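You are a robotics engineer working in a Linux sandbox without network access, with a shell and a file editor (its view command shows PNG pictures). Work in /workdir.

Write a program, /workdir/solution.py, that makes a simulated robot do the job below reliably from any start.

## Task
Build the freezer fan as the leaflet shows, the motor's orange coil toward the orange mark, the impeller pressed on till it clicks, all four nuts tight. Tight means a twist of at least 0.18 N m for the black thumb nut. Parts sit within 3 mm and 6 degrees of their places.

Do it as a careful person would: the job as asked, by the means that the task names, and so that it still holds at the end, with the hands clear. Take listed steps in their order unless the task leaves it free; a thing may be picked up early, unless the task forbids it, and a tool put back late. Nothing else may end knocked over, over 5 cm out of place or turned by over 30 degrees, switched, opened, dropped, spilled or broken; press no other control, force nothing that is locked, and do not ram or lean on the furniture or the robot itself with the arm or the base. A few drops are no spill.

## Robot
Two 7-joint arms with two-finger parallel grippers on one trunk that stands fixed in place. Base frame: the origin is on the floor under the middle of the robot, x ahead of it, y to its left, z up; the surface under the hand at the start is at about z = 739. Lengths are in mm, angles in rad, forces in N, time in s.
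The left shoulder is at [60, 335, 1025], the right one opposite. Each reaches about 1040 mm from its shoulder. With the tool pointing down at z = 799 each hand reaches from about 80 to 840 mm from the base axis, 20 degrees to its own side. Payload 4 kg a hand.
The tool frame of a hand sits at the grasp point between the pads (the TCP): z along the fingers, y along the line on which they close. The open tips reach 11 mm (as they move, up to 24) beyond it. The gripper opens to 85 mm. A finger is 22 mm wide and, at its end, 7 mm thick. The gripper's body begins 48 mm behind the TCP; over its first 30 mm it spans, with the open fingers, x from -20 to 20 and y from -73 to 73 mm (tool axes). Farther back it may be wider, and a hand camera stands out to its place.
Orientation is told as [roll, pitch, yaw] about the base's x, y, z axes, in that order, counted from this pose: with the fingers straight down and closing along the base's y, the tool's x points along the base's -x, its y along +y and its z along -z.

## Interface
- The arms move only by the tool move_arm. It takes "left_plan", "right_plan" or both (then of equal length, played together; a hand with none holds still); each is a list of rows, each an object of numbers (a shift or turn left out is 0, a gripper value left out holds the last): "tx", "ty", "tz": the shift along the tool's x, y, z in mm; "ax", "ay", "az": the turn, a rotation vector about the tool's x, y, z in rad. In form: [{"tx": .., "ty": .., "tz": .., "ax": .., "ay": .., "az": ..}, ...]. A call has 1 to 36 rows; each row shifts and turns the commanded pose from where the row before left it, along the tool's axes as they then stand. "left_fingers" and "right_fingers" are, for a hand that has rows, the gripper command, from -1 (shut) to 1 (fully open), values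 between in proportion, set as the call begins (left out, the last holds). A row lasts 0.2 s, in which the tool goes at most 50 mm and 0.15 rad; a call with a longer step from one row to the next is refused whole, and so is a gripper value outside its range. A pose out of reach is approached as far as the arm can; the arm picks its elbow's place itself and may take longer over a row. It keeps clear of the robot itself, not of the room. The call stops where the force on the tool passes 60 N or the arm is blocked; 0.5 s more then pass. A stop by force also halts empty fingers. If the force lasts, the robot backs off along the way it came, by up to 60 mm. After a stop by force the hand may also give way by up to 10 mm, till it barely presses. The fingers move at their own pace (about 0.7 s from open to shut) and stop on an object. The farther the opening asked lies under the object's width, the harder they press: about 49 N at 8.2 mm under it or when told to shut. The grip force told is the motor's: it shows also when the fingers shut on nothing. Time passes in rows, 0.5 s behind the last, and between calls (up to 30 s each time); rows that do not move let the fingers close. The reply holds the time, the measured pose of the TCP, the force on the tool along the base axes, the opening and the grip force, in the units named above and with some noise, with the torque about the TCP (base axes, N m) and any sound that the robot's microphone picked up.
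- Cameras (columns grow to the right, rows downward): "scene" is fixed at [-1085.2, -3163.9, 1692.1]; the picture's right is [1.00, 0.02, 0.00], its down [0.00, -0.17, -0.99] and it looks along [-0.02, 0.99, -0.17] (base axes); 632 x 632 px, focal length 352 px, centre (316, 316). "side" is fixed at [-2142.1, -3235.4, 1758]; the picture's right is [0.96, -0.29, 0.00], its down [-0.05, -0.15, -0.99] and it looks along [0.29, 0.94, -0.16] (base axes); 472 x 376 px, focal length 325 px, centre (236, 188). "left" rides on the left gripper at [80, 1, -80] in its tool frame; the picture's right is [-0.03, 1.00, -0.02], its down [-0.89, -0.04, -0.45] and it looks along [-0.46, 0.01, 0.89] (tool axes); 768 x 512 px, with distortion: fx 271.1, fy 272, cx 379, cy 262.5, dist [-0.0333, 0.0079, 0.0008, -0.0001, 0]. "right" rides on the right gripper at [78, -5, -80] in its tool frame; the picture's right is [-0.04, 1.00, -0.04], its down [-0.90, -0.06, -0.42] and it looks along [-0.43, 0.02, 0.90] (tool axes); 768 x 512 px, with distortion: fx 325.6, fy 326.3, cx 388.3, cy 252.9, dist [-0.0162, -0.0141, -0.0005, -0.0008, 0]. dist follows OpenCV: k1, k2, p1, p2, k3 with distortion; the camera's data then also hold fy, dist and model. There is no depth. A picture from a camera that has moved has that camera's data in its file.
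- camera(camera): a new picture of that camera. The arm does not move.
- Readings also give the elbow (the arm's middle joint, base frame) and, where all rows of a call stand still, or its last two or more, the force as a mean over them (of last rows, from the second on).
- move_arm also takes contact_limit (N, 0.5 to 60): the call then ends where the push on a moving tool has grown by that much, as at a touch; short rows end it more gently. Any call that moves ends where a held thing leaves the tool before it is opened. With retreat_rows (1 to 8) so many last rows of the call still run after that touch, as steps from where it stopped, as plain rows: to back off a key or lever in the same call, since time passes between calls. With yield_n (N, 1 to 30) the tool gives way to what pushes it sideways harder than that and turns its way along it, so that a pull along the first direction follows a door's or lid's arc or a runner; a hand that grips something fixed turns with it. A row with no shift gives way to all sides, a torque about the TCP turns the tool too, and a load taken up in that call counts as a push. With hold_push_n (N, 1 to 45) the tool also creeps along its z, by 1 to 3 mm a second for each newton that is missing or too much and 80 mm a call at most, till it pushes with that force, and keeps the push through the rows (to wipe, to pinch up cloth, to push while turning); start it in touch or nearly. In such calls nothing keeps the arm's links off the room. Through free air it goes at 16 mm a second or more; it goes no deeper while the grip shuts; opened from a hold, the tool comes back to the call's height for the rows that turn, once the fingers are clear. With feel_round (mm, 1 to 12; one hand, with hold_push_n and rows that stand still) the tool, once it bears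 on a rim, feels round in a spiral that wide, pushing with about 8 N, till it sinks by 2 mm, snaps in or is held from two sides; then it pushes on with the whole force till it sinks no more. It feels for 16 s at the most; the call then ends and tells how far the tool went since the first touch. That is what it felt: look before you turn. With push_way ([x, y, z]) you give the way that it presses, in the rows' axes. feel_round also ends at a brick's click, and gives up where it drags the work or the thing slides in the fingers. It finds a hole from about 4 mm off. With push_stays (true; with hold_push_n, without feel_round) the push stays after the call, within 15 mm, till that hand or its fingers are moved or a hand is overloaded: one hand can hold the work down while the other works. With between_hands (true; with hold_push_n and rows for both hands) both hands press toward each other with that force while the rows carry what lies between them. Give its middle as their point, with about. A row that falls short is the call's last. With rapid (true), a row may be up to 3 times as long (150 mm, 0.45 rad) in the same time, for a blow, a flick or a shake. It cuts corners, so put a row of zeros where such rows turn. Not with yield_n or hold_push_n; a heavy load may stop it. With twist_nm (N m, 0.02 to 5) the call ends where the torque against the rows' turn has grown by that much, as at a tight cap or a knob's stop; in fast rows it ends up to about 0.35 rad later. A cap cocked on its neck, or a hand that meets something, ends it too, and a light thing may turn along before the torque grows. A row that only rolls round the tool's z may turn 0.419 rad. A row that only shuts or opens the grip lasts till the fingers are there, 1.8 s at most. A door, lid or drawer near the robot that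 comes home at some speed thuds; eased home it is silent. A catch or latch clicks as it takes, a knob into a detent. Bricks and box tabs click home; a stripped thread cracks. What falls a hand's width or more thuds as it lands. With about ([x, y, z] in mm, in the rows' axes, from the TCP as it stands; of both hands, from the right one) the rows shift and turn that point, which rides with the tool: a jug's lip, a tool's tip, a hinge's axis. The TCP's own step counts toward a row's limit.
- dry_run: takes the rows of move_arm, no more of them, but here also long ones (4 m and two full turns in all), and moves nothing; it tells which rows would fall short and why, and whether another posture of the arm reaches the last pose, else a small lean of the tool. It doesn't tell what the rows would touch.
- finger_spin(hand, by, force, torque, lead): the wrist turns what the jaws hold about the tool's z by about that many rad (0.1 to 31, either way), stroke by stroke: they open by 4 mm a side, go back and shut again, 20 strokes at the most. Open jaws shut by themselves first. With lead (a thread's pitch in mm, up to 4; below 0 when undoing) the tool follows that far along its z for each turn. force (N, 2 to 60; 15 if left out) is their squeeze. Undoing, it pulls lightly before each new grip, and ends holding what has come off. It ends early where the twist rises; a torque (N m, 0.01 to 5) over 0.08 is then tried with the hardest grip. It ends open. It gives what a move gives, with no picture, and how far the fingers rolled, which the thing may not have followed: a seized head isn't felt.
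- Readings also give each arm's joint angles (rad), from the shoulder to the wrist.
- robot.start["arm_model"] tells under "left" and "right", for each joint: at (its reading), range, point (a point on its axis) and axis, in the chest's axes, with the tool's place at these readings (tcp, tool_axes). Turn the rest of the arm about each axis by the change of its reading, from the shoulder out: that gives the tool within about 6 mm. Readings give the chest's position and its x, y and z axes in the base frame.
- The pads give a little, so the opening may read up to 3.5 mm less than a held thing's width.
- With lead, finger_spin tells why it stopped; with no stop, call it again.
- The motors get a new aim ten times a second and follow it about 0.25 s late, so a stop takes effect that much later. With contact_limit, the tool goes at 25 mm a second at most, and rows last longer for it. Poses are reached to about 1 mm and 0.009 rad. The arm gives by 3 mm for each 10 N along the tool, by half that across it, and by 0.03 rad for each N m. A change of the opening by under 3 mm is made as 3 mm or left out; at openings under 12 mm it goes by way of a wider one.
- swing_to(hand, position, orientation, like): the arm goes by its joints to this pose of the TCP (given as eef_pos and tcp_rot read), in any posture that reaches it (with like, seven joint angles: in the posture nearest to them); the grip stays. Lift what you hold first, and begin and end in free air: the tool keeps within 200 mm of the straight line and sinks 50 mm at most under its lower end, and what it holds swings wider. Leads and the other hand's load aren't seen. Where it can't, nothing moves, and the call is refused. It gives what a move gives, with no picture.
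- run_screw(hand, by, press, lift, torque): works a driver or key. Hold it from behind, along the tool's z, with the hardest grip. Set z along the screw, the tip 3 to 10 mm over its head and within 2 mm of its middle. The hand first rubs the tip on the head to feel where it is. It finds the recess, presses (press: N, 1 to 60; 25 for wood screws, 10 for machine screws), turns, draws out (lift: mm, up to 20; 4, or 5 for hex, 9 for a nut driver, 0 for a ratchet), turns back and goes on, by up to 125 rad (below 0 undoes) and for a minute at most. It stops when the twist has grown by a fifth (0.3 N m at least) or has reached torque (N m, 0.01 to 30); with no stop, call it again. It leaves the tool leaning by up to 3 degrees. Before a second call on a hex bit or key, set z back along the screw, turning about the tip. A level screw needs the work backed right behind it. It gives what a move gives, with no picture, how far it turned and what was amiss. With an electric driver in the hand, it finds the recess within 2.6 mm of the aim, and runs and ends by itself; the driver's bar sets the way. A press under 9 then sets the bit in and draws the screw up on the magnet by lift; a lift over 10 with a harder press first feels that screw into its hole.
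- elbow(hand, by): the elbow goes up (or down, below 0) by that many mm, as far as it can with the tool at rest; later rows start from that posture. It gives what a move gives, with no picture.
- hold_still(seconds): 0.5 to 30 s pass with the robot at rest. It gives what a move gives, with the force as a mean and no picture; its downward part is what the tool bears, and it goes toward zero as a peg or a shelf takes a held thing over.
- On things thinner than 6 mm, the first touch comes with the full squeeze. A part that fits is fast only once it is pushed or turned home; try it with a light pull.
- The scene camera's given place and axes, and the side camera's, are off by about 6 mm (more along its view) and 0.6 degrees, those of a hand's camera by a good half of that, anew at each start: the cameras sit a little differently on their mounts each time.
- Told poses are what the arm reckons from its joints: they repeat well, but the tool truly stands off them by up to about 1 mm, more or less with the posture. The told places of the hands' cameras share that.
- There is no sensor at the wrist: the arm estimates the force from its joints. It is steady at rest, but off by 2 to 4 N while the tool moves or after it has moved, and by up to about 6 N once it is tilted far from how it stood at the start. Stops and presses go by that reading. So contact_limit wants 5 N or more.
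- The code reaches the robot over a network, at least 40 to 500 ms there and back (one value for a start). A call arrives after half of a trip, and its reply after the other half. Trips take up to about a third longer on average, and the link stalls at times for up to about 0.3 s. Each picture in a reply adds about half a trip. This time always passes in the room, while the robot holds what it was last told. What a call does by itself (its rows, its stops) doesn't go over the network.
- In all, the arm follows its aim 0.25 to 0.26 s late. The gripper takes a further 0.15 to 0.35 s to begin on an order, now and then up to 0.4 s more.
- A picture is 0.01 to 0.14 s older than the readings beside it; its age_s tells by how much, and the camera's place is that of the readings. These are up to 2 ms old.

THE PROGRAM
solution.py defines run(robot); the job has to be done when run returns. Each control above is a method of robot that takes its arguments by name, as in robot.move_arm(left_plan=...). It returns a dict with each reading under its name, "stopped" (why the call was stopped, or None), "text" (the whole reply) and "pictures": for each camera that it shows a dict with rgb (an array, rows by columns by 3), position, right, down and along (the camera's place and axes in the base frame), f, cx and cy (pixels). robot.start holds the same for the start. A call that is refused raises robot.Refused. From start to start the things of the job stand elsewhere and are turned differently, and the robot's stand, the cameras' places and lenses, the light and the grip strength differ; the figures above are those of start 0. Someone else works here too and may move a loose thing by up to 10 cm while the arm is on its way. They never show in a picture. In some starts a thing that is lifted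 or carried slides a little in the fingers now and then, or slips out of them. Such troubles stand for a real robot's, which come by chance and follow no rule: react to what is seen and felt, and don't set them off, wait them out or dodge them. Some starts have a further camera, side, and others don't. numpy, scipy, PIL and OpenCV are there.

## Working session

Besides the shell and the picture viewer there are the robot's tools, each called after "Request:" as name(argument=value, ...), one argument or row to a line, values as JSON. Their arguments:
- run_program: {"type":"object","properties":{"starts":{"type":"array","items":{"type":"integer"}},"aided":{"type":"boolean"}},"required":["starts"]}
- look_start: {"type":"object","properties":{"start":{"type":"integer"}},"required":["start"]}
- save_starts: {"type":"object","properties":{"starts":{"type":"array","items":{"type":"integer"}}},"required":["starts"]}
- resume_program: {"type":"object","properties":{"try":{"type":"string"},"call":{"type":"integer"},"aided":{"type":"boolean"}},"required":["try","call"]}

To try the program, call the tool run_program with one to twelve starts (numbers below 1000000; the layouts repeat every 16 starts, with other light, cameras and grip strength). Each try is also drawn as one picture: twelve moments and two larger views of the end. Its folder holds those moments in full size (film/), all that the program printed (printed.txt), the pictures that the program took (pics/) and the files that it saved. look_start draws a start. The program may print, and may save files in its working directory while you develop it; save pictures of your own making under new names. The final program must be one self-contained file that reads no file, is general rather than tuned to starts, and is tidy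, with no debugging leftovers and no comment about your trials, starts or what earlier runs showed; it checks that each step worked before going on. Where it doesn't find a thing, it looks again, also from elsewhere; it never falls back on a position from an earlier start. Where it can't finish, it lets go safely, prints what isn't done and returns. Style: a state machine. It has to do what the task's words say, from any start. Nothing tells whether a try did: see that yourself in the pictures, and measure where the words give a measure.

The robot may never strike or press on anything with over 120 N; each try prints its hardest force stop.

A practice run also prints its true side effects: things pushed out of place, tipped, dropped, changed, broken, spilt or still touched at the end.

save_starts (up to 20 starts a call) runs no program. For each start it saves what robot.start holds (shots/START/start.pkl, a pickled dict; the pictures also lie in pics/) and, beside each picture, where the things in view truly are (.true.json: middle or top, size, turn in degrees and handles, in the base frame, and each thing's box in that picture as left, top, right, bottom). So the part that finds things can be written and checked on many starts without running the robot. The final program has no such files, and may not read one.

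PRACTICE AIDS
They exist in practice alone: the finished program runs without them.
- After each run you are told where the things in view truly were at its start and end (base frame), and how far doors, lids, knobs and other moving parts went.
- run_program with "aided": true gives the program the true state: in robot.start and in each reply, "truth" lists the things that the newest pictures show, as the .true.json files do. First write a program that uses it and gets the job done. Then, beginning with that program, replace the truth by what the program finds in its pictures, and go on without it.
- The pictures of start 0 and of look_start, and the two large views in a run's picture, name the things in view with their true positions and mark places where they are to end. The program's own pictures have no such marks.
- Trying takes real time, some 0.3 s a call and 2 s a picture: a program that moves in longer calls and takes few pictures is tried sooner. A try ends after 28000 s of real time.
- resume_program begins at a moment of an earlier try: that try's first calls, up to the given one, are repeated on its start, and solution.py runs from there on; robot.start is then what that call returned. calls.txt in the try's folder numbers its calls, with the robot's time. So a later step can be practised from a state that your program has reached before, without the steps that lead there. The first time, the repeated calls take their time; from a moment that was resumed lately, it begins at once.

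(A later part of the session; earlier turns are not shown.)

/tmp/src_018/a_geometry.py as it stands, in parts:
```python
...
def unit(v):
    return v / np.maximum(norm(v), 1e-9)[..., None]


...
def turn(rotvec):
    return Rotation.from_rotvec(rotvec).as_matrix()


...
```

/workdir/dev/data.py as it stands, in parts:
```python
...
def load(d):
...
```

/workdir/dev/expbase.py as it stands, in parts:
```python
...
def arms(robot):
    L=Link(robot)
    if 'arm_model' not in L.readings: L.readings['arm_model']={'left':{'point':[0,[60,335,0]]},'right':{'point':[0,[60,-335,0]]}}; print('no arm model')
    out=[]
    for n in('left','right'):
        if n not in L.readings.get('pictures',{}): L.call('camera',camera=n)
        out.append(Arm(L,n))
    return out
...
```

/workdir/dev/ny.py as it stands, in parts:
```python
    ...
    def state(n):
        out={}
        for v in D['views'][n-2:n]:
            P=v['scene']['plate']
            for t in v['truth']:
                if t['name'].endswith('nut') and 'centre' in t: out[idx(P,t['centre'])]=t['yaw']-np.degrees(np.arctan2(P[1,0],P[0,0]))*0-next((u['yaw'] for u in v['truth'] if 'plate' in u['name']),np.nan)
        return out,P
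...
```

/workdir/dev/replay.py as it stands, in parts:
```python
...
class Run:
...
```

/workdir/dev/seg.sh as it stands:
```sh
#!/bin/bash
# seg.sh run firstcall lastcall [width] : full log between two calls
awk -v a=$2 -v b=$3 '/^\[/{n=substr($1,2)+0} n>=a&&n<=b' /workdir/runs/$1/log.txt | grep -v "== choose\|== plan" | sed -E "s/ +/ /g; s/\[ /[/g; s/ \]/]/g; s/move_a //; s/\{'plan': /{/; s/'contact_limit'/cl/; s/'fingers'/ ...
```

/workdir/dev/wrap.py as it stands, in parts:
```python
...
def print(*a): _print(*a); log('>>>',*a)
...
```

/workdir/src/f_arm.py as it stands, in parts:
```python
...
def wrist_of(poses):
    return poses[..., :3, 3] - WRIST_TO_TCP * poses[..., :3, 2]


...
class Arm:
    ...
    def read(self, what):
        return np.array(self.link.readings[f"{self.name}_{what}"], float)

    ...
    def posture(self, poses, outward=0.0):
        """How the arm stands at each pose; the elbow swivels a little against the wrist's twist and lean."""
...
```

```bash
cd /workdir; cat /sys/fs/cgroup/memory.events /sys/fs/cgroup/memory.max /sys/fs/cgroup/memory.peak 2>&1; dmesg 2>&1 | tail -5; free -m; ls runs/019_start261/pics | tail -4; cat dev/replay.py; head -c 1500 dev/data.py
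```

```text
cat: /sys/fs/cgroup/memory.events: No such file or directory
cat: /sys/fs/cgroup/memory.max: No such file or directory
cat: /sys/fs/cgroup/memory.peak: No such file or directory
bash: line 379: dmesg: command not found
               total        used        free      shared  buff/cache   available
Mem:            3983         359        3632          13         224        3624
Swap:              0           0           0
187_left.json
187_left.png
189_left.json
189_left.png
# rebuilds scene, arms and views of a logged run
exec(open('/workdir/dev/data.py').read())
class FakeLink:
    readings={}
class Run:
    def __init__(s,d):
        s.d=d if '/' in d else glob.glob(f'/workdir/runs/{d}')[0]; s.D=D=pickle.load(open(s.d+'/state.pkl','rb'))
        s.bench=Bench.__new__(Bench); vars(s.bench).update(D['bench'] or {})
        vars(s.bench).setdefault('board',9.0)
        if D['bench']: s.bench.leaflet=Solid(**s.bench.leaflet)
        s.arms=[]
        for a in D['arms']:
            arm=Arm.__new__(Arm); vars(arm).update(a); arm.mount=Mount(a['mount']); arm.link=FakeLink(); arm.aim=arm.home; s.arms.append(arm)
        for a,r in zip(s.arms,D.get('rises',(0,0))): a.mount.rise=r
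        if os.path.exists(f:=f'/workdir/dev/new_{s.d[-12:]}.pkl') and not os.environ.get('OLD'):
            N=pickle.load(open(f,'rb')); s.bench.level=N['level']
            for a,m in zip(s.arms,N['mounts']): a.mount=Mount(*m)
        s.files=[f for f in sorted(glob.glob(s.d+'/pics/*.png')) if not os.path.basename(f).startswith('000')]
        s.truth=D['truth']; s.states=D['states']
    def scene(s,b=None):
        b=b or s.states[0][1]
        S=Scene(s.bench,Part(plate_model().sized(b['scale']),b['plate']))
        if hasattr(s,'models'): S.models=s.models
        s.models=S.models
        S.loose=[Part(S.models[k],p) for k,p in b['loose']]
        for k,p in b['fitted'].items(): S.record(STEPS[k],Part(S.models[STEPS[k].kind],b['plate']@p))
        S.load=b['load'] and Part(S.models[b['load'][0]],b['load'][1])
        return S
    def view(s,n):
        m=s.D['views'][n-1]; own=f'{s.d}/v{n:03d}.png'; f=own if os.path.exists(own) else s.files[n-1]
        c=json.load(open(f"{s.d}/pics/000_{m['hand']}.json")); c['rgb']=np.array(Image.open(f).convert('RGB'))
        v=View(c,s.arms[m['hand']=='right'].mount,m['told'],m['tool'],m['opening']); v.meta=m; v.hand=m['hand']; v.n=n; return v
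    def at(s,n): return s.scene(s.D['views'][n-1]['scene'])
def ps(p): return f'{p[:3,3].round(1)} y{np.degrees(yaw_of(p)):.1f} t{np.degrees(tilt_of(p)):.1f}'
def cs(c): return c and f'{c.arm.name[0]} {c.cost:.1f} {"" if c.to_seat else "VIA "}w{c.width:.0f} lean {np.degrees([lean_of(c.tool_at(c.origin)),lean_of(c.tool_at(c.target))]).round()}' or 'NONE'
import glob,json,pickle,os,time,sys
from PIL import Image
exec(compile(''.join(open(f).read() for f in sorted(glob.glob('/workdir/src/*.py'))),'SRC','exec'))
np.set_printoptions(precision=2,suppress=True,linewidth=200)
KEYS={'plate':'base plate','cushion':'cushion','fan motor':'motor','ring':'drip ring','impeller':'impeller','spacer':'spacer','shroud':'shroud','fan guard':'guard','nut':'nut'}
def kind(t):
    for k,v in KEYS.items():
        if t['name'].endswith(k): return v
def load(d):
    META,T=pickle.load(open(f'{d}/meta.pkl','rb'))
    fs=[f for f in sorted(glob.glob(f'{d}/pics/*.png')) if not os.path.basename(f).startswith('000')]
    V=[]; MT={'left':Mount(),'right':Mount()}
    for m,f in zip(META,fs):
        assert m['hand'] in f
        c=json.load(open(f[:-4]+'.json')); c['rgb']=np.array(Image.open(f).convert('RGB'))
        v=View(c,MT[m['hand']],m['pose'],m['tool'],m['opening']); v.meta=m; v.tag=m['tag']; v.hand=m['hand']; v.file=f; V.append(v)
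    return V,T
FULL=[d for d in sorted(glob.glob('/workdir/runs/01[12]_start*')) if len(glob.glob(d+'/pics/*.png'))>60]
def save(ims,cols,out='/tmp/m.jpg'):
    h=max(i.shape[0] for i in ims); w=max(i.shape[1] for i in ims); W=np.zeros((h*-(-len(ims)//cols),w*cols,3),np.uint8)
    for k,i in enumerate(ims): W[h*(k//cols):h*(k//cols)+i.shape[0],w*(k%cols):w*(k%cols)+i.shape[1]]=i if i.ndim==3 else i[...,None]
    Image.fromarray(W).save(out,quality=90)
MK={m.name:m for m in (f() for f in(plate_model,cushion_model,motor_m
```

```bash
cd /workdir; cat src/h_space.py src/e3_bench.py
```

```text
# ------------------------------------------------------------------------------------- free space


class Terrain:
    """The height of whatever stands on the bench. What keeps above it can also come and go straight up."""
    grid = Grid(1.5)

    def __init__(self, floor, clouds):
        self.maps = {0: np.float32(floor)[MAP.index(self.grid.points(0))]}
        for cloud in clouds:
            np.maximum.at(self.maps[0], self.grid.index(cloud), cloud[:, 2].astype(np.float32))

    def widened(self, margin):
        if margin not in self.maps:
            step = min(margin, 6)
            self.maps[margin] = cv2.dilate(self.widened(margin - step), disc(step / self.grid.cell))
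        return self.maps[margin]

    def depth(self, poses, cloud, margin):
        """For each pose, how far the cloud dips into the terrain when that is widened by the margin."""
        heights, depths = self.widened(margin), [np.zeros(0)]
        cloud = np.c_[cloud, np.ones(len(cloud))].astype(np.float32)
        for first in range(0, len(poses), 200):
            points = cloud @ np.asarray(poses[first:first + 200], np.float32)[:, :3].transpose(0, 2, 1)
            depths.append((heights[self.grid.index(points)] - points[..., 2]).max(1))
        return np.concatenate(depths)


@cache
def hand_cloud(opening):
    """Points on the fingers, the gripper's body, the cameras and the wrist, in the tool's frame."""
    body = [block(16, 18, -100, -66, (80, 0)), block(30, 10, -140, -85, (60, 0)), block(45, 48, -185, -130, (35, 0)),
            tube(48, -WRIST_TO_TCP - 40, -150)]
    solids = finger_solids(opening) + [solid.grown(4.0) for solid in body]
    return np.vstack([solid.cloud(4.0) if solid.pose[2, 3] > tip_reach(opening) - 30 else
                      solid.grown(2.0).cloud(7.0 if solid.pose[2, 3] > -100 else 20.0) for solid in solids])


def at_height(pose, z):
    return raised(pose, z - pose[2, 3])


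def overpass(arm, start, goal, terrain, cloud, step):
    """Poses that go up, over all that is in the way with room to spare, and down to the goal."""
    poses = np.array([start, *arm.route(start, goal, step)])
    needed = poses[:, 2, 3] + terrain.depth(poses, cloud, 18) + 14
    gone = norm(poses[:, :2, 3] - start[:2, 3]) + 4.0 * np.arange(len(poses))
    needed = (needed - 0.4 * np.maximum(np.abs(gone - gone[:, None]) - 1.5 * step, 0)).max(1)
    needed = np.minimum(np.maximum.accumulate(needed), np.maximum.accumulate(needed[::-1])[::-1])
    poses[:, 2, 3] = np.maximum(poses[:, 2, 3], needed)
    rise, sink = [[poses[end]] * 2 * int(poses[end, 2, 3] > pose[2, 3] + 1) for end, pose in ((0, start), (-1, goal))]
    return [*rise, *poses[1:], *sink[1:], goal]


def travel(arm, goal, terrain, load=None, opening=None):
    """Takes the hand, and the load given in its frame, over the terrain; the fingers move once it is clear."""
    clouds = [hand_cloud(round(width)) for width in {arm.opening, arm.opening if opening is None else opening}]
    step = 25.0 if load else 45.0
    poses = overpass(arm, arm.aim, goal, terrain, np.vstack(clouds + ([load.cloud[::3]] if load else [])), 0.85 * step)
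    if opening is not None and norm(poses[0][:2, 3] - arm.aim[:2, 3]) < 0.1 and abs(opening - arm.opening) > 3:
        arm.move(poses[0], step=step)
    arm.move(*poses, step=step, opening=opening)


LEANS = [np.zeros(3)] + [polar(size, angle) for size in (0.22, 0.45, 0.7) for angle in np.arange(10) * TAU / 10]
SIGHT = turn(-Y * 0.38) @ Z


def stances(arm, position):
    return np.array([arm.stance(position, roll, lean) for roll in np.linspace(0.8, TAU - 0.8, 13) for lean in LEANS])


def eased(arm, pose, lift=0.0):
    """The pose, with its lean changed no more than it takes for the arm to reach it."""
    roll, lean = arm.roll_and_lean(pose)
    poses = np.array([arm.stance(pose[:3, 3], roll, lean + 0.6 * change) for change in LEANS])
    return poses[arm.reaches(poses, lift).argmax()]


def lean_of(poses):
    return np.arccos(-poses[..., 2, 2].clip(-1, 1))


def outlook(arm, target, distance, terrain, earlier=()):
    """A free pose that shows the target clear of the open fingers, from another side than the earlier views."""
    ranges = distance + np.array([0, 30, 70, 120, 200])
    poses = np.repeat(stances(arm, target), len(ranges), 0)
    ranges, sights = np.resize(ranges, len(poses)), poses[:, :3, :3] @ SIGHT
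    poses[:, :3, 3] = target - ranges[:, None] * sights - poses[:, :3, :3] @ arm.camera[:3, 3]
    free = arm.reaches(poses, 30)
    free[free] = terrain.depth(poses[free], hand_cloud(WIDE_OPEN)[::3], 18) < -15
    if not free.any():
        return None
    cost = (3 * np.maximum(np.arccos(-sights[:, 2]) - 0.5, 0) + 0.3 * lean_of(poses) + ranges / 90
            + 0.15 * norm(rotvec_of(inverse(arm.aim) @ poses)) + norm(poses[:, :3, 3] - arm.aim[:3, 3]) / 1500)
    if earlier:
        cost -= 2.5 * np.minimum(np.min([norm(sights - unit(target - view.eye)) for view in earlier], 0), 0.75)
    return poses[np.where(free, cost, np.inf).argmin()]


HAND_BALLS = np.array([(0, 0, 10, 30), (0, 20, -25, 30), (0, -20, -25, 30), (0, 32, -55, 36), (0, -32, -55, 36),
                       (0, 0, -85, 48), (0, 0, -120, 52), (0, 0, -170, 62), (0, 0, -235, 60), (0, 0, -310, 65),
                       (80, 0, -85, 32), (55, 0, -150, 55)])


def balls(arm, poses):
    """For each pose, balls that cover the hand and the forearm: their middles and radii."""
    wrist, shares = wrist_of(poses)[:, None], np.linspace(0.2, 1, 5)[:, None]
    hand = HAND_BALLS[:, :3] @ poses[:, :3, :3].transpose(0, 2, 1) + poses[:, None, :3, 3]
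    middles = np.hstack([hand, wrist + shares * (arm.posture(poses).elbow[:, None] - wrist)])
    return middles, np.broadcast_to(np.r_[HAND_BALLS[:, 3], 55 + 50 * shares[:, 0]], middles.shape[:2])


def clearances(arm, poses, other_arm, other_poses):
    """For each pose of one arm, the gap to the other arm in the nearest of its poses."""
    middles, radii = balls(other_arm, other_poses)
    return np.array([(norm(own[:, None, None] - middles) - size[:, None, None] - radii).min()
                     for own, size in zip(*balls(arm, poses))])


# ------------------------------------------------------------------------------------------- bench

MAP = Grid(3.0)
BOARD = 9.0


def laid_flat(view, image, z):
    """A picture as a map of the level z, and the weight that each of its cells deserves."""
    points = MAP.points(z)
    weight = view.shows(points) * ((view.eye[2] - z) / norm(points - view.eye)) ** 6
    return sample(image, view.project(points)), weight.astype(np.float32)


def filled(outline):
    return cv2.fillConvexPoly(np.zeros(MAP.shape, np.uint8), np.rint(outline).astype(np.int32), 1) > 0


def hull(mask):
    return filled(cv2.convexHull(cv2.findNonZero(np.uint8(mask))))


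def patches(mask, radius):
    """The pieces of a mask that a disc of that radius fits into."""
    labels, count = ndimage.label(cv2.morphologyEx(np.uint8(mask), cv2.MORPH_OPEN, disc(radius / MAP.cell)))
    return [labels == label for label in range(1, count + 1)]


def woodiness(views, level):
    """A map of how warm the colour is: 0 on grey things, and about 1 on the wood, also where glare pales it."""
    layers, weights = map(np.array, zip(*(laid_flat(view, -view.tint("grey"), level) for view in views)))
    for _ in range(6):
        warmth = (layers * weights).sum(0) / (weights.sum(0) + 1e-9)
        for layer, weight in zip(layers, weights):
            layer -= np.median((layer - warmth)[weight >= 0.2 * weight.max()])
    grey, wood = np.percentile(warmth[weights.sum(0) > 0.3], (12, 82))
    warmth, usual = np.where(weights.sum(0) > 0, (warmth - grey) / (wood - grey), 0), 0.6
    x, y, _ = np.moveaxis(MAP.points(0) / 1000, -1, 0)
    terms = np.dstack([np.ones(MAP.shape), x, y, x * y])
    for _ in range(4):
        bare = (np.abs(warmth / usual - 1.2) < 0.6) & (weights.sum(0) > 0.3)
        usual = np.clip(terms @ np.linalg.lstsq(terms[bare], warmth[bare], rcond=None)[0], 0.45, 1.2)
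    return warmth / usual


def find_leaflet(points, wood, level):
    """The leaning sheet: its plane from the features on it, its ends from where its foot hides the wood."""
    points = points[(points[:, 2] > level + 20) & (points[:, 0] > 500)]
    if len(points) < 10:
        raise Setback("the leaflet was not seen")
    a, b, c = np.random.default_rng(0).choice(points, (3, 3000))
    normals = unit(np.cross(b - a, c - a))
    near = (np.abs(points @ normals.T - (a * normals).sum(1)) < 5) & (np.abs(np.abs(normals[:, 2]) - 0.55) < 0.25)
    sheet = points[near[:, near.sum(0).argmax()]]
    normal = np.linalg.svd(sheet - sheet.mean(0), full_matrices=False)[2][2]
    normal *= np.sign(normal[2])
    along = unit(np.cross(Z, normal))
    upward = np.cross(normal, along)
    foot = pose_of(sheet.mean(0) - upward * (sheet[:, 2].mean() - level) / upward[2], np.c_[along, upward, normal])
    ends = []
    for side in (-1, 1):
        steps = side * np.arange(np.percentile(side * apply(inverse(foot), sheet)[:, 0], 90), 450, 3)
        bare = wood[MAP.index(apply(foot, steps[:, None] * X + 25 * Y))] > 0.75
        ends.append(steps[bare.argmax() if bare.any() else -1])
    width = ends[1] - ends[0]
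    return Solid(foot @ pose_of((np.mean(ends), 0.37 * width, 0)), np.array([width / 2 + 10, 0.37 * width, 2]))


def board_around(middle, grey):
    """The rectangle around a point that takes in the most grey and the least else, as a mask."""
    steps, options = np.arange(-75, 76), []
    for yaw in np.arange(0, PI / 2, 0.015):
        points = middle + MAP.cell * (polar(steps, yaw)[:, None] + polar(steps, yaw + PI / 2))
        gains, inside = grey[MAP.index(points)] - 0.6, [np.abs(steps) < 30] * 2
        for axis in (0, 1, 0, 1):
            total = np.cumsum(np.moveaxis(gains, axis, 0) @ inside[1 - axis])
            inside[axis] = (steps > steps[total[steps < 0].argmin()]) & (steps <= total[steps >= 0].argmax())
        options.append((gains[np.ix_(*inside)].sum(), points[np.ix_(*inside)]))
    mask = np.zeros(MAP.shape, bool)
    mask[MAP.index(max(options, key=lambda option: option[0])[1])] = True
    return hull(mask)


class Bench:
    """The bench top as maps, with the two boards that the parts lie on and the leaflet behind them."""

    def __init__(self, views, points, level):
        self.level, self.board = level, BOARD
        wood = woodiness(views, level + BOARD / 2)
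        self.leaflet = find_leaflet(points, wood, level)
        cells = MAP.points(level)
        beside, _, before = np.moveaxis(apply(inverse(self.leaflet.pose), cells), -1, 0)
        planks = hull(sum(patch for patch in patches(wood > 0.65, 12) if patch[cells[..., 0] > 450].any()))
        self.top = planks & ((before > 2) | (np.abs(beside) > self.leaflet.half[0]))
        self.front = cells[..., 0][self.top & (np.abs(cells[..., 1] - 400) < 50)].min()
        grey = ndimage.binary_fill_holes(self.top & (wood < 0.45))
        self.boards = np.zeros(MAP.shape, bool)
        for patch in sorted(patches(grey, 90), key=lambda patch: norm(cells[patch].mean(0)[:2]))[:2]:
            self.boards |= board_around(cells[patch].mean(0), grey)

    @property
    def floor(self):
        return np.float32(self.level + self.board * self.boards)

    @cached_property
    def leaflet_cloud(self):
        return self.leaflet.cloud(2.0)
```

View /workdir/runs/019_start256/film.png

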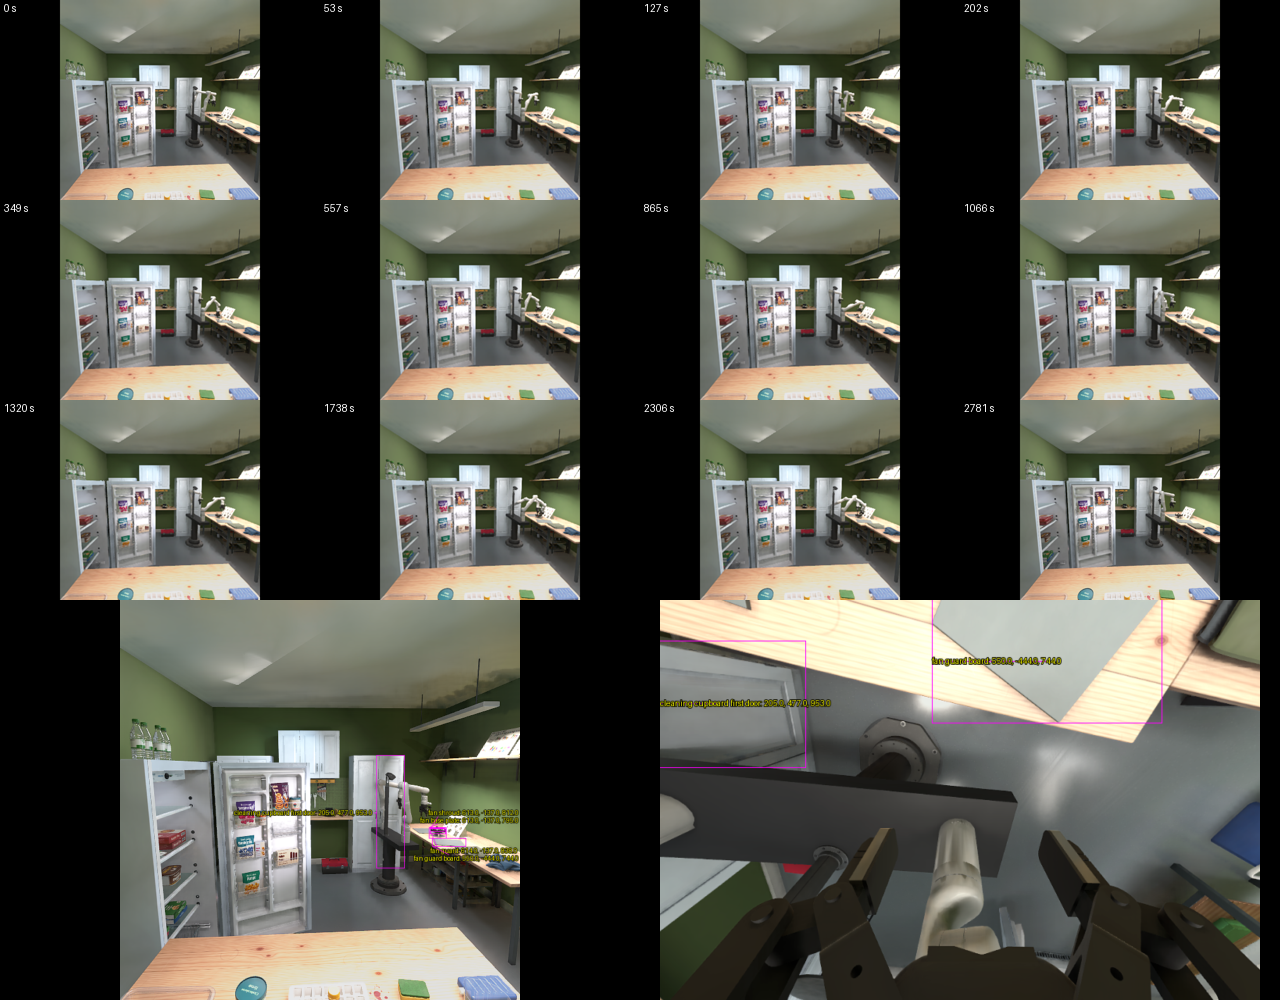

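```bash
cd /workdir; grep -n 'passed its limit' runs/019_start256/log.txt | head -1 | cut -c300-700; grep -n 'was blocked' runs/019_start2{57,60}/log.txt | grep move_a | cut -c1-700; grep -h "leant\|hardest press" runs/01[4-9]*/log.txt | grep -o "the [a-z ]* leant[^|]*" | sort | uniq -c; python - <<'E'
import pickle,glob,json
for d in sorted(glob.glob('/workdir/runs/019*')):
    D=pickle.load(open(d+'/state.pkl','rb'))
    ts=[t for t in D['truth'] if 'cupboard' in t['name'] or 'door' in t['name']]
    print(d[-3:],D['arms'][0]['room'],D['arms'][0]['home_elbow'],ts[:1])
E
```

```text
e commanded pose is now the measured one (3.2s)
runs/019_start257/log.txt:1218:[992 p295]    2623.7 l move_a {'plan': 19} [306.3, 294.9, 1044.8] [-0.014, 0.017, -3.109] F [1.4, 0.1, 1.4] Mz 0.17 w 36.1 0.1 the left upper arm leant on something, up to 74 N | hardest press of base, trunk or arm so far: 70 N | stops so far: 1 | stopped in row 18 (left hand): the arm was blocked (upper arm on something outside); the commanded pose is now the measured one (3.5s)
runs/019_start260/log.txt:566:[478 p192]    1119.6 l move_a {'plan': 8, 'fingers': 1.0} [614.0, 426.5, 962.0] [-0.218, -0.004, 2.51] F [1.1, 1.2, 1.2] Mz 0.0 w 85.2 0.0 the left upper arm leant on something, up to 17 N | stops so far: 1 | stopped in row 8 (left hand): the arm was blocked; the commanded pose is now the measured one (1.4s)
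runs/019_start260/log.txt:603:[511 p208]    1207.4 l move_a {'plan': 6, 'fingers': 1.0} [570.0, 471.9, 961.4] [-0.091, 0.045, -1.391] F [0.6, 0.9, -1.3] Mz -0.05 w 85.2 0.1 the left upper arm leant on something, up to 29 N | stops so far: 2 | stopped in row 5 (left hand): the arm was blocked; the commanded pose is now the measured one (1.1s)
      1 the left upper arm leant on something, up to 12 N 
      1 the left upper arm leant on something, up to 17 N 
      1 the left upper arm leant on something, up to 19 N 
      2 the left upper arm leant on something, up to 29 N 
      1 the left upper arm leant on something, up to 6 N 
      1 the left upper arm leant on something, up to 74 N 
256 (np.float64(434.0), np.float64(440.0)) [ -14.2  325.1 1439.1] [{'name': 'cleaning cupboard first door', 'centre': [205.0, 477.0, 953.0], 'handles': [[45.0, 450.0, 929.0]], 'moves': 'turns', 'axis': [0.0, 0.0, 1.0], 'pivot': [390.0, 450.0, -1.0], 'now': 0.0, 'shut_open': [0.0, 95.0]}]
257 (np.float64(368.0), np.float64(487.0)) [ -14.9  323.1 1438.9] [{'name': 'cleaning cupboard first door', 'centre': [120.0, 516.0, 945.0], 'handles': [[-34.0, 466.0, 921.0]], 'moves': 'turns', 'axis': [0.0, 0.0, 1.0], 'pivot': [307.0, 517.0, -9.0], 'now': -0.0, 'shut_open': [0.0, 95.0]}]
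259 (np.float64(404.0), np.float64(475.0)) [ -17.   322.  1438.1] [{'name': 'cleaning cupboard first door', 'centre': [176.0, 588.0, 946.0], 'handles': [[17.0, 558.0, 922.0]], 'moves': 'turns', 'axis': [0.0, 0.0, 1.0], 'pivot': [361.0, 564.0, -8.0], 'now': 0.0, 'shut_open': [0.0, 95.0]}]
260 (np.float64(464.0), np.float64(440.0)) [ -16.  319. 1439.] [{'name': 'cleaning cupboard first door', 'centre': [223.0, 509.0, 962.0], 'handles': [[66.0, 469.0, 938.0]], 'moves': 'turns', 'axis': [0.0, 0.0, 1.0], 'pivot': [409.0, 496.0, 8.0], 'now': -0.0, 'shut_open': [0.0, 95.0]}]
261 (np.float64(332.0), np.float64(556.0)) [ -15.9  323.9 1439. ] [{'name': 'cleaning cupboard first door', 'centre': [85.0, 602.0, 945.0], 'handles': [[-70.0, 559.0, 921.0]], 'moves': 'turns', 'axis': [0.0, 0.0, 1.0], 'pivot': [272.0, 594.0, -9.0], 'now': 0.0, 'shut_open': [0.0, 95.0]}]
262 (np.float64(428.0), np.float64(520.0)) [ -16.8  322.  1438. ] [{'name': 'cleaning cupboard first door', 'centre': [171.0, 552.0, 961.0], 'handles': [[20.0, 493.0, 937.0]], 'moves': 'turns', 'axis': [0.0, 0.0, 1.0], 'pivot': [357.0, 563.0, 7.0], 'now': 0.0, 'shut_open': [0.0, 95.0]}]
263 (np.float64(386.0), np.float64(556.0)) [ -16.   321.9 1438.9] [{'name': 'cleaning cupboard first door', 'centre': [176.0, 661.0, 953.0], 'handles': [[16.0, 637.0, 929.0]], 'moves': 'turns', 'axis': [0.0, 0.0, 1.0], 'pivot': [360.0, 630.0, -1.0], 'now': 0.0, 'shut_open': [0.0, 95.0]}]
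265 (np.float64(437.0), np.float64(454.0)) [ -15.9  321.  1439.1] [{'name': 'cleaning cupboard first door', 'centre': [206.0, 556.0, 945.0], 'handles': [[47.0, 525.0, 921.0]], 'moves': 'turns', 'axis': [0.0, 0.0, 1.0], 'pivot': [391.0, 534.0, -9.0], 'now': 0.0, 'shut_open': [0.0, 95.0]}]
266 (np.float64(434.0), np.float64(538.0)) [ -16.9  321.  1437.7] [{'name': 'cleaning cupboard first door', 'centre': [190.0, 640.0, 949.0], 'handles': [[34.0, 599.0, 925.0]], 'moves': 'turns', 'axis': [0.0, 0.0, 1.0], 'pivot': [377.0, 630.0, -5.0], 'now': 0.0, 'shut_open': [0.0, 95.0]}]
267 (np.float64(470.0), np.float64(589.0)) [ -17.   322.8 1438. ] [{'name': 'cleaning cupboard first door', 'centre': [211.0, 650.0, 950.0], 'handles': [[58.0, 597.0, 926.0]], 'moves': 'turns', 'axis': [0.0, 0.0, 1.0], 'pivot': [398.0, 654.0, -4.0], 'now': 0.0, 'shut_open': [0.0, 95.0]}]
268 (np.float64(371.0), np.float64(526.0)) [ -17.1  322.  1439.1] [{'name': 'cleaning cupboard first door', 'centre': [144.0, 624.0, 945.0], 'handles': [[-15.0, 593.0, 921.0]], 'moves': 'turns', 'axis': [0.0, 0.0, 1.0], 'pivot': [329.0, 601.0, -9.0], 'now': 0.0, 'shut_open': [0.0, 95.0]}]
270 (np.float64(431.0), np.float64(445.0)) [ -15.9  322.2 1439.1] [{'name': 'cleaning cupboard first door', 'centre': [193.0, 534.0, 953.0], 'handles': [[35.0, 500.0, 929.0]], 'moves': 'turns', 'axis': [0.0, 0.0, 1.0], 'pivot': [378.0, 515.0, -1.0], 'now': 0.0, 'shut_open': [0.0, 95.0]}]
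```

```bash
cd /workdir; cat > dev/t_elbow.py <<'E'
exec(open('/workdir/dev/replay.py').read())
import sys
def swivel(arm,tool,el):
    out=wrist_of(tool)-arm.shoulder; l=unit(np.cross(Z,out)); u=np.cross(unit(out),l); e=el-arm.shoulder
    return np.arctan2(e@l,e@u)
def door(R):
    ts=[t for t in R.truth if 'cupboard first' in t['name']]
    if not ts: return None
    t=ts[0]; p=np.array(t['pivot']); c=np.array(t['centre']); a=np.arctan2(*(c-p)[1::-1])-np.arctan2(27,-185)  # door yaw
    return p,a
if __name__=='__main__':
  for d in sorted(glob.glob('/workdir/runs/'+sys.argv[1])):
    R=Run(d); arm=R.arms[0]; D=door(R)
    if not D: continue
    p,a=D; n=turn(Z*a)@Y; f=turn(Z*a)@X
    V=[v for v in R.D['views'] if v['hand']=='left']
    sw=np.array([swivel(arm,v['tool'],v['elbow']) for v in V]); pr=np.array([swivel(arm,v['tool'],arm.posture(v['tool']).elbow) for v in V])
    def gap(q): 
        u,w=(q-p)@f,(p-q)@n
        return np.hypot(max(u,0),max(w,0))
    g=np.array([gap(v['elbow']) for v in V]); gw=np.array([gap(wrist_of(v['tool'])) for v in V]); k=g.argmin()
    print(d[-12:],p[:2],f'yaw {np.degrees(a):.0f} room',np.round(arm.room),f'sw {sw.min():.2f}..{sw.max():.2f} err {np.percentile(sw-pr,[0,10,50,90,100])} elbow gap {g.min():.0f} (pic {V[k]["n"]}) wrist gap {gw.min():.0f}')
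E
python dev/t_elbow.py '01[789]*'
```

```text
017_start160 [390. 450.] yaw 0 room [437. 440.] sw -0.42..0.68 err [0.   0.1  0.29 0.48 0.51] elbow gap 56 (pic 2) wrist gap 114
017_start164 [409. 496.] yaw 4 room [464. 440.] sw -0.51..0.66 err [-0.01  0.14  0.39  0.56  0.66] elbow gap 82 (pic 248) wrist gap 123
017_start165 [272. 594.] yaw 6 room [335. 556.] sw -0.33..0.70 err [-0.19  0.15  0.34  0.46  0.57] elbow gap 113 (pic 59) wrist gap 201
017_start167 [360. 630.] yaw -1 room [386. 556.] sw -0.28..0.95 err [-0.18  0.2   0.44  0.63  0.72] elbow gap 87 (pic 61) wrist gap 190
017_start168 [500. 527.] yaw -1 room [539. 451.] sw -0.31..0.84 err [-0.02  0.13  0.3   0.59  0.64] elbow gap 98 (pic 71) wrist gap 149
017_start169 [391. 534.] yaw 2 room [437. 460.] sw -0.77..0.51 err [-0.08  0.01  0.13  0.25  0.52] elbow gap 135 (pic 2) wrist gap 161
017_start170 [377. 630.] yaw 5 room [434. 541.] sw -0.54..0.53 err [-0.16  0.02  0.24  0.4   0.55] elbow gap 187 (pic 53) wrist gap 173
017_start171 [398. 654.] yaw -350 room [470. 592.] sw -0.54..0.70 err [-0.16  0.03  0.2   0.37  0.54] elbow gap 123 (pic 114) wrist gap 186
017_start172 [329. 601.] yaw 1 room [371. 517.] sw -0.25..0.92 err [-0.19  0.2   0.44  0.6   0.65] elbow gap 119 (pic 110) wrist gap 187
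017_start174 [378. 515.] yaw 2 room [428. 445.] sw -0.47..0.51 err [-0.05  0.11  0.26  0.42  0.52] elbow gap 116 (pic 2) wrist gap 138
018_start164 [409. 496.] yaw 4 room [464. 440.] sw -0.44..0.69 err [0.01 0.13 0.31 0.53 0.61] elbow gap 92 (pic 2) wrist gap 152
018_start165 [272. 594.] yaw 6 room [335. 553.] sw -0.47..0.61 err [-0.19  0.07  0.31  0.48  0.61] elbow gap 93 (pic 92) wrist gap 201
018_start168 [500. 527.] yaw -1 room [536. 448.] sw -0.41..1.06 err [-0.04  0.18  0.45  0.76  0.89] elbow gap 109 (pic 106) wrist gap 165
018_start171 [398. 654.] yaw -350 room [470. 592.] sw -0.72..0.89 err [-0.15 -0.01  0.3   0.52  0.77] elbow gap 104 (pic 60) wrist gap 185
018_start173 [245. 609.] yaw 7 room [308. 568.] sw -0.42..0.57 err [-0.2   0.08  0.29  0.49  0.62] elbow gap 126 (pic 215) wrist gap 207
018_start177 [307. 516.] yaw 8 room [371. 487.] sw -0.49..0.58 err [-0.16  0.02  0.21  0.42  0.51] elbow gap 102 (pic 62) wrist gap 163
018_start178 [340. 657.] yaw 7 room [401. 592.] sw -0.42..0.78 err [-0.21  0.13  0.37  0.61  0.7 ] elbow gap 73 (pic 113) wrist gap 154
018_start179 [361. 564.] yaw 1 room [407. 472.] sw -0.45..0.88 err [-0.06  0.28  0.43  0.57  0.67] elbow gap 103 (pic 159) wrist gap 187
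018_start182 [357. 563.] yaw -348 room [428. 520.] sw -0.46..0.58 err [-0.22  0.11  0.27  0.4   0.54] elbow gap 93 (pic 108) wrist gap 144
018_start191 [229. 566.] yaw -350 room [299. 532.] sw -0.35..1.12 err [-0.18  0.12  0.4   0.78  1.02] elbow gap 105 (pic 99) wrist gap 194
019_start256 [390. 450.] yaw 0 room [434. 440.] sw -0.51..0.62 err [-0.13  0.05  0.24  0.48  0.52] elbow gap 55 (pic 2) wrist gap 89
019_start257 [307. 517.] yaw -351 room [368. 487.] sw -0.96..0.95 err [-0.57  0.02  0.35  0.51  0.97] elbow gap 72 (pic 80) wrist gap 165
019_start259 [361. 564.] yaw 1 room [404. 475.] sw -0.74..0.56 err [-0.15  0.02  0.14  0.33  0.52] elbow gap 167 (pic 2) wrist gap 190
019_start260 [409. 496.] yaw 4 room [464. 440.] sw -0.46..0.97 err [-0.02  0.14  0.38  0.68  0.89] elbow gap 63 (pic 156) wrist gap 143
019_start261 [272. 594.] yaw 6 room [332. 556.] sw -0.26..0.64 err [-0.19 -0.09  0.3   0.46  0.52] elbow gap 179 (pic 51) wrist gap 150
019_start262 [357. 563.] yaw -348 room [428. 520.] sw -0.66..0.69 err [-0.23 -0.04  0.21  0.45  0.67] elbow gap 90 (pic 46) wrist gap 143
019_start263 [360. 630.] yaw -1 room [386. 556.] sw -0.50..0.96 err [-0.19  0.14  0.48  0.64  0.72] elbow gap 96 (pic 65) wrist gap 145
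019_start265 [391. 534.] yaw 2 room [437. 454.] sw -0.43..0.72 err [-0.01  0.16  0.45  0.58  0.61] elbow gap 89 (pic 64) wrist gap 160
019_start266 [377. 630.] yaw 5 room [434. 538.] sw -0.62..0.94 err [-0.24  0.06  0.3   0.51  0.66] elbow gap 124 (pic 300) wrist gap 182
019_start267 [398. 654.] yaw -350 room [470. 589.] sw -0.29..0.51 err [-0.2  -0.16  0.02  0.5   0.51] elbow gap 235 (pic 2) wrist gap 195
019_start268 [329. 601.] yaw 1 room [371. 526.] sw -0.31..1.01 err [-0.2   0.07  0.42  0.66  0.8 ] elbow gap 118 (pic 103) wrist gap 179
019_start270 [378. 515.] yaw 2 room [431. 445.] sw -0.73..0.59 err [-0.12  0.03  0.18  0.32  0.53] elbow gap 115 (pic 2) wrist gap 149
```

```bash
cd /workdir; dev/seg.sh 019_start260 470 480 230; echo; dev/seg.sh 019_start260 505 513 230; echo; grep -h "leant" runs/01[4-9]*/log.txt | cut -c1-200;  grep -l "leant" runs/01[4-9]*/log.txt
```

```text
[470 p188] 1102.6 l {12 f: 1.0} [573.0 -47.0 909.4] [0.004 0.0 -2.602] F [-1.7 0.2 1.6] Mz -0.04 w 85.2 0.0
[472 p189] 1107.4 l {18 f: 1.0} [565.2 -46.7 908.7] [-0.213 -0.056 1.646] F [-0.2 0.9 -1.3] Mz -0.17 w 85.2 0.0
[474 p190] 1111.3 l {14 f: 1.0} [577.4 -31.5 909.4] [-0.199 -0.093 0.215] F [1.1 1.3 -0.4] Mz -0.11 w 85.2 0.1
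[475 p191] track: True [582.4 -47.1 748.6] y-99.1 t0.0 s=0.67 TRUTH d=[-0.6 -0.1 1.] y-99.0 t0
[475 p191] == search
[476 p191] 1117.1 l {21 f: 1.0} [426.7 381.4 957.6] [-0.204 -0.082 2.124] F [-0.7 -0.5 1.1] Mz 0.0 w 85.2 0.0
[478 p192] 1119.6 l {8 f: 1.0} [614.0 426.5 962.0] [-0.218 -0.004 2.51] F [1.1 1.2 1.2] Mz 0.0 w 85.2 0.0 the left upper arm leant on something up to 17 N | stops so far: 1 | row 8: the arm was blocked; the commanded pose is now t
[478 p192] >>> search: the left arm stopped on its way: row 8: the arm was blocked; the commanded pose is now the measured one
[478 p192] == recover
[479 p192] 1123.4 l {15 f: 1.0} [577.7 -37.2 909.8] [-0.002 -0.001 2.511] F [-0.6 0.8 -0.5] Mz -0.02 w 85.2 0.0 the left upper arm leant on something up to 6 N | stops so far: 1

[505 p205] 1192.3 l {16 f: 1.0} [578.7 -28.0 909.1] [-0.218 -0.007 0.592] F [-1.2 1.4 1.1] Mz -0.02 w 85.2 0.0 stops so far: 1
[507 p206] 1200.6 l {35 f: 1.0} [593.3 -37.0 909.8] [-0.169 -0.14 -1.311] F [-1.9 1.5 -0.9] Mz 0.04 w 85.2 0.0 stops so far: 1
[508 p207] track: True [582.6 -47.1 748.6] y-99.1 t0.0 s=0.65 TRUTH d=[-0.4 -0.1 1.1] y-99.0 t0
[508 p207] == search
[509 p207] 1205.3 l {16 f: 1.0} [521.7 460.8 951.5] [-0.405 0.197 -1.463] F [0.8 -0.8 0.9] Mz -0.14 w 85.2 0.0 stops so far: 1
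[511 p208] 1207.4 l {6 f: 1.0} [570.0 471.9 961.4] [-0.091 0.045 -1.391] F [0.6 0.9 -1.3] Mz -0.05 w 85.2 0.1 the left upper arm leant on something up to 29 N | stops so far: 2 | row 5: the arm was blocked; the commanded pose is n
[511 p208] >>> search: the left arm stopped on its way: row 5: the arm was blocked; the commanded pose is now the measured one
[511 p208] == recover
[512 p208] 1211.4 l {16 f: 1.0} [579.1 -53.4 908.0] [-0.002 0.006 -1.426] F [-1.2 0.6 -1.0] Mz -0.04 w 85.2 0.1 the left upper arm leant on something up to 12 N | stops so far: 2

[164 p66]    394.2 l move_a {'plan': 19} [290.3, 314.5, 1058.4] [-0.009, -0.003, 3.052] F [0.7, -0.3, -0.2] Mz -0.18 w 85.3 0.1 the left upper arm leant on something, up to 29 N | stops so far: 1, the
[165 p66]    398.0 l swing_ {'position': [290.0, 315.0, 1060.0], 'orientation': [0.0, 0.0, 3.05], 'like': [-0.14, -0.18, -0.17, 1.97, -0.02, 1.35, 0.08]} [289.7, 315.1, 1060.6] [-0.004, 0.005, 3.051] 
[992 p295]    2623.7 l move_a {'plan': 19} [306.3, 294.9, 1044.8] [-0.014, 0.017, -3.109] F [1.4, 0.1, 1.4] Mz 0.17 w 36.1 0.1 the left upper arm leant on something, up to 74 N | hardest press of base
[478 p192]    1119.6 l move_a {'plan': 8, 'fingers': 1.0} [614.0, 426.5, 962.0] [-0.218, -0.004, 2.51] F [1.1, 1.2, 1.2] Mz 0.0 w 85.2 0.0 the left upper arm leant on something, up to 17 N | stops so 
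[479 p192]    1123.4 l move_a {'plan': 15, 'fingers': 1.0} [577.7, -37.2, 909.8] [-0.002, -0.001, 2.511] F [-0.6, 0.8, -0.5] Mz -0.02 w 85.2 0.0 the left upper arm leant on something, up to 6 N | stop
[511 p208]    1207.4 l move_a {'plan': 6, 'fingers': 1.0} [570.0, 471.9, 961.4] [-0.091, 0.045, -1.391] F [0.6, 0.9, -1.3] Mz -0.05 w 85.2 0.1 the left upper arm leant on something, up to 29 N | stops
[512 p208]    1211.4 l move_a {'plan': 16, 'fingers': 1.0} [579.1, -53.4, 908.0] [-0.002, 0.006, -1.426] F [-1.2, 0.6, -1.0] Mz -0.04 w 85.2 0.1 the left upper arm leant on something, up to 12 N | sto
runs/019_start256/log.txt
runs/019_start257/log.txt
runs/019_start260/log.txt
```

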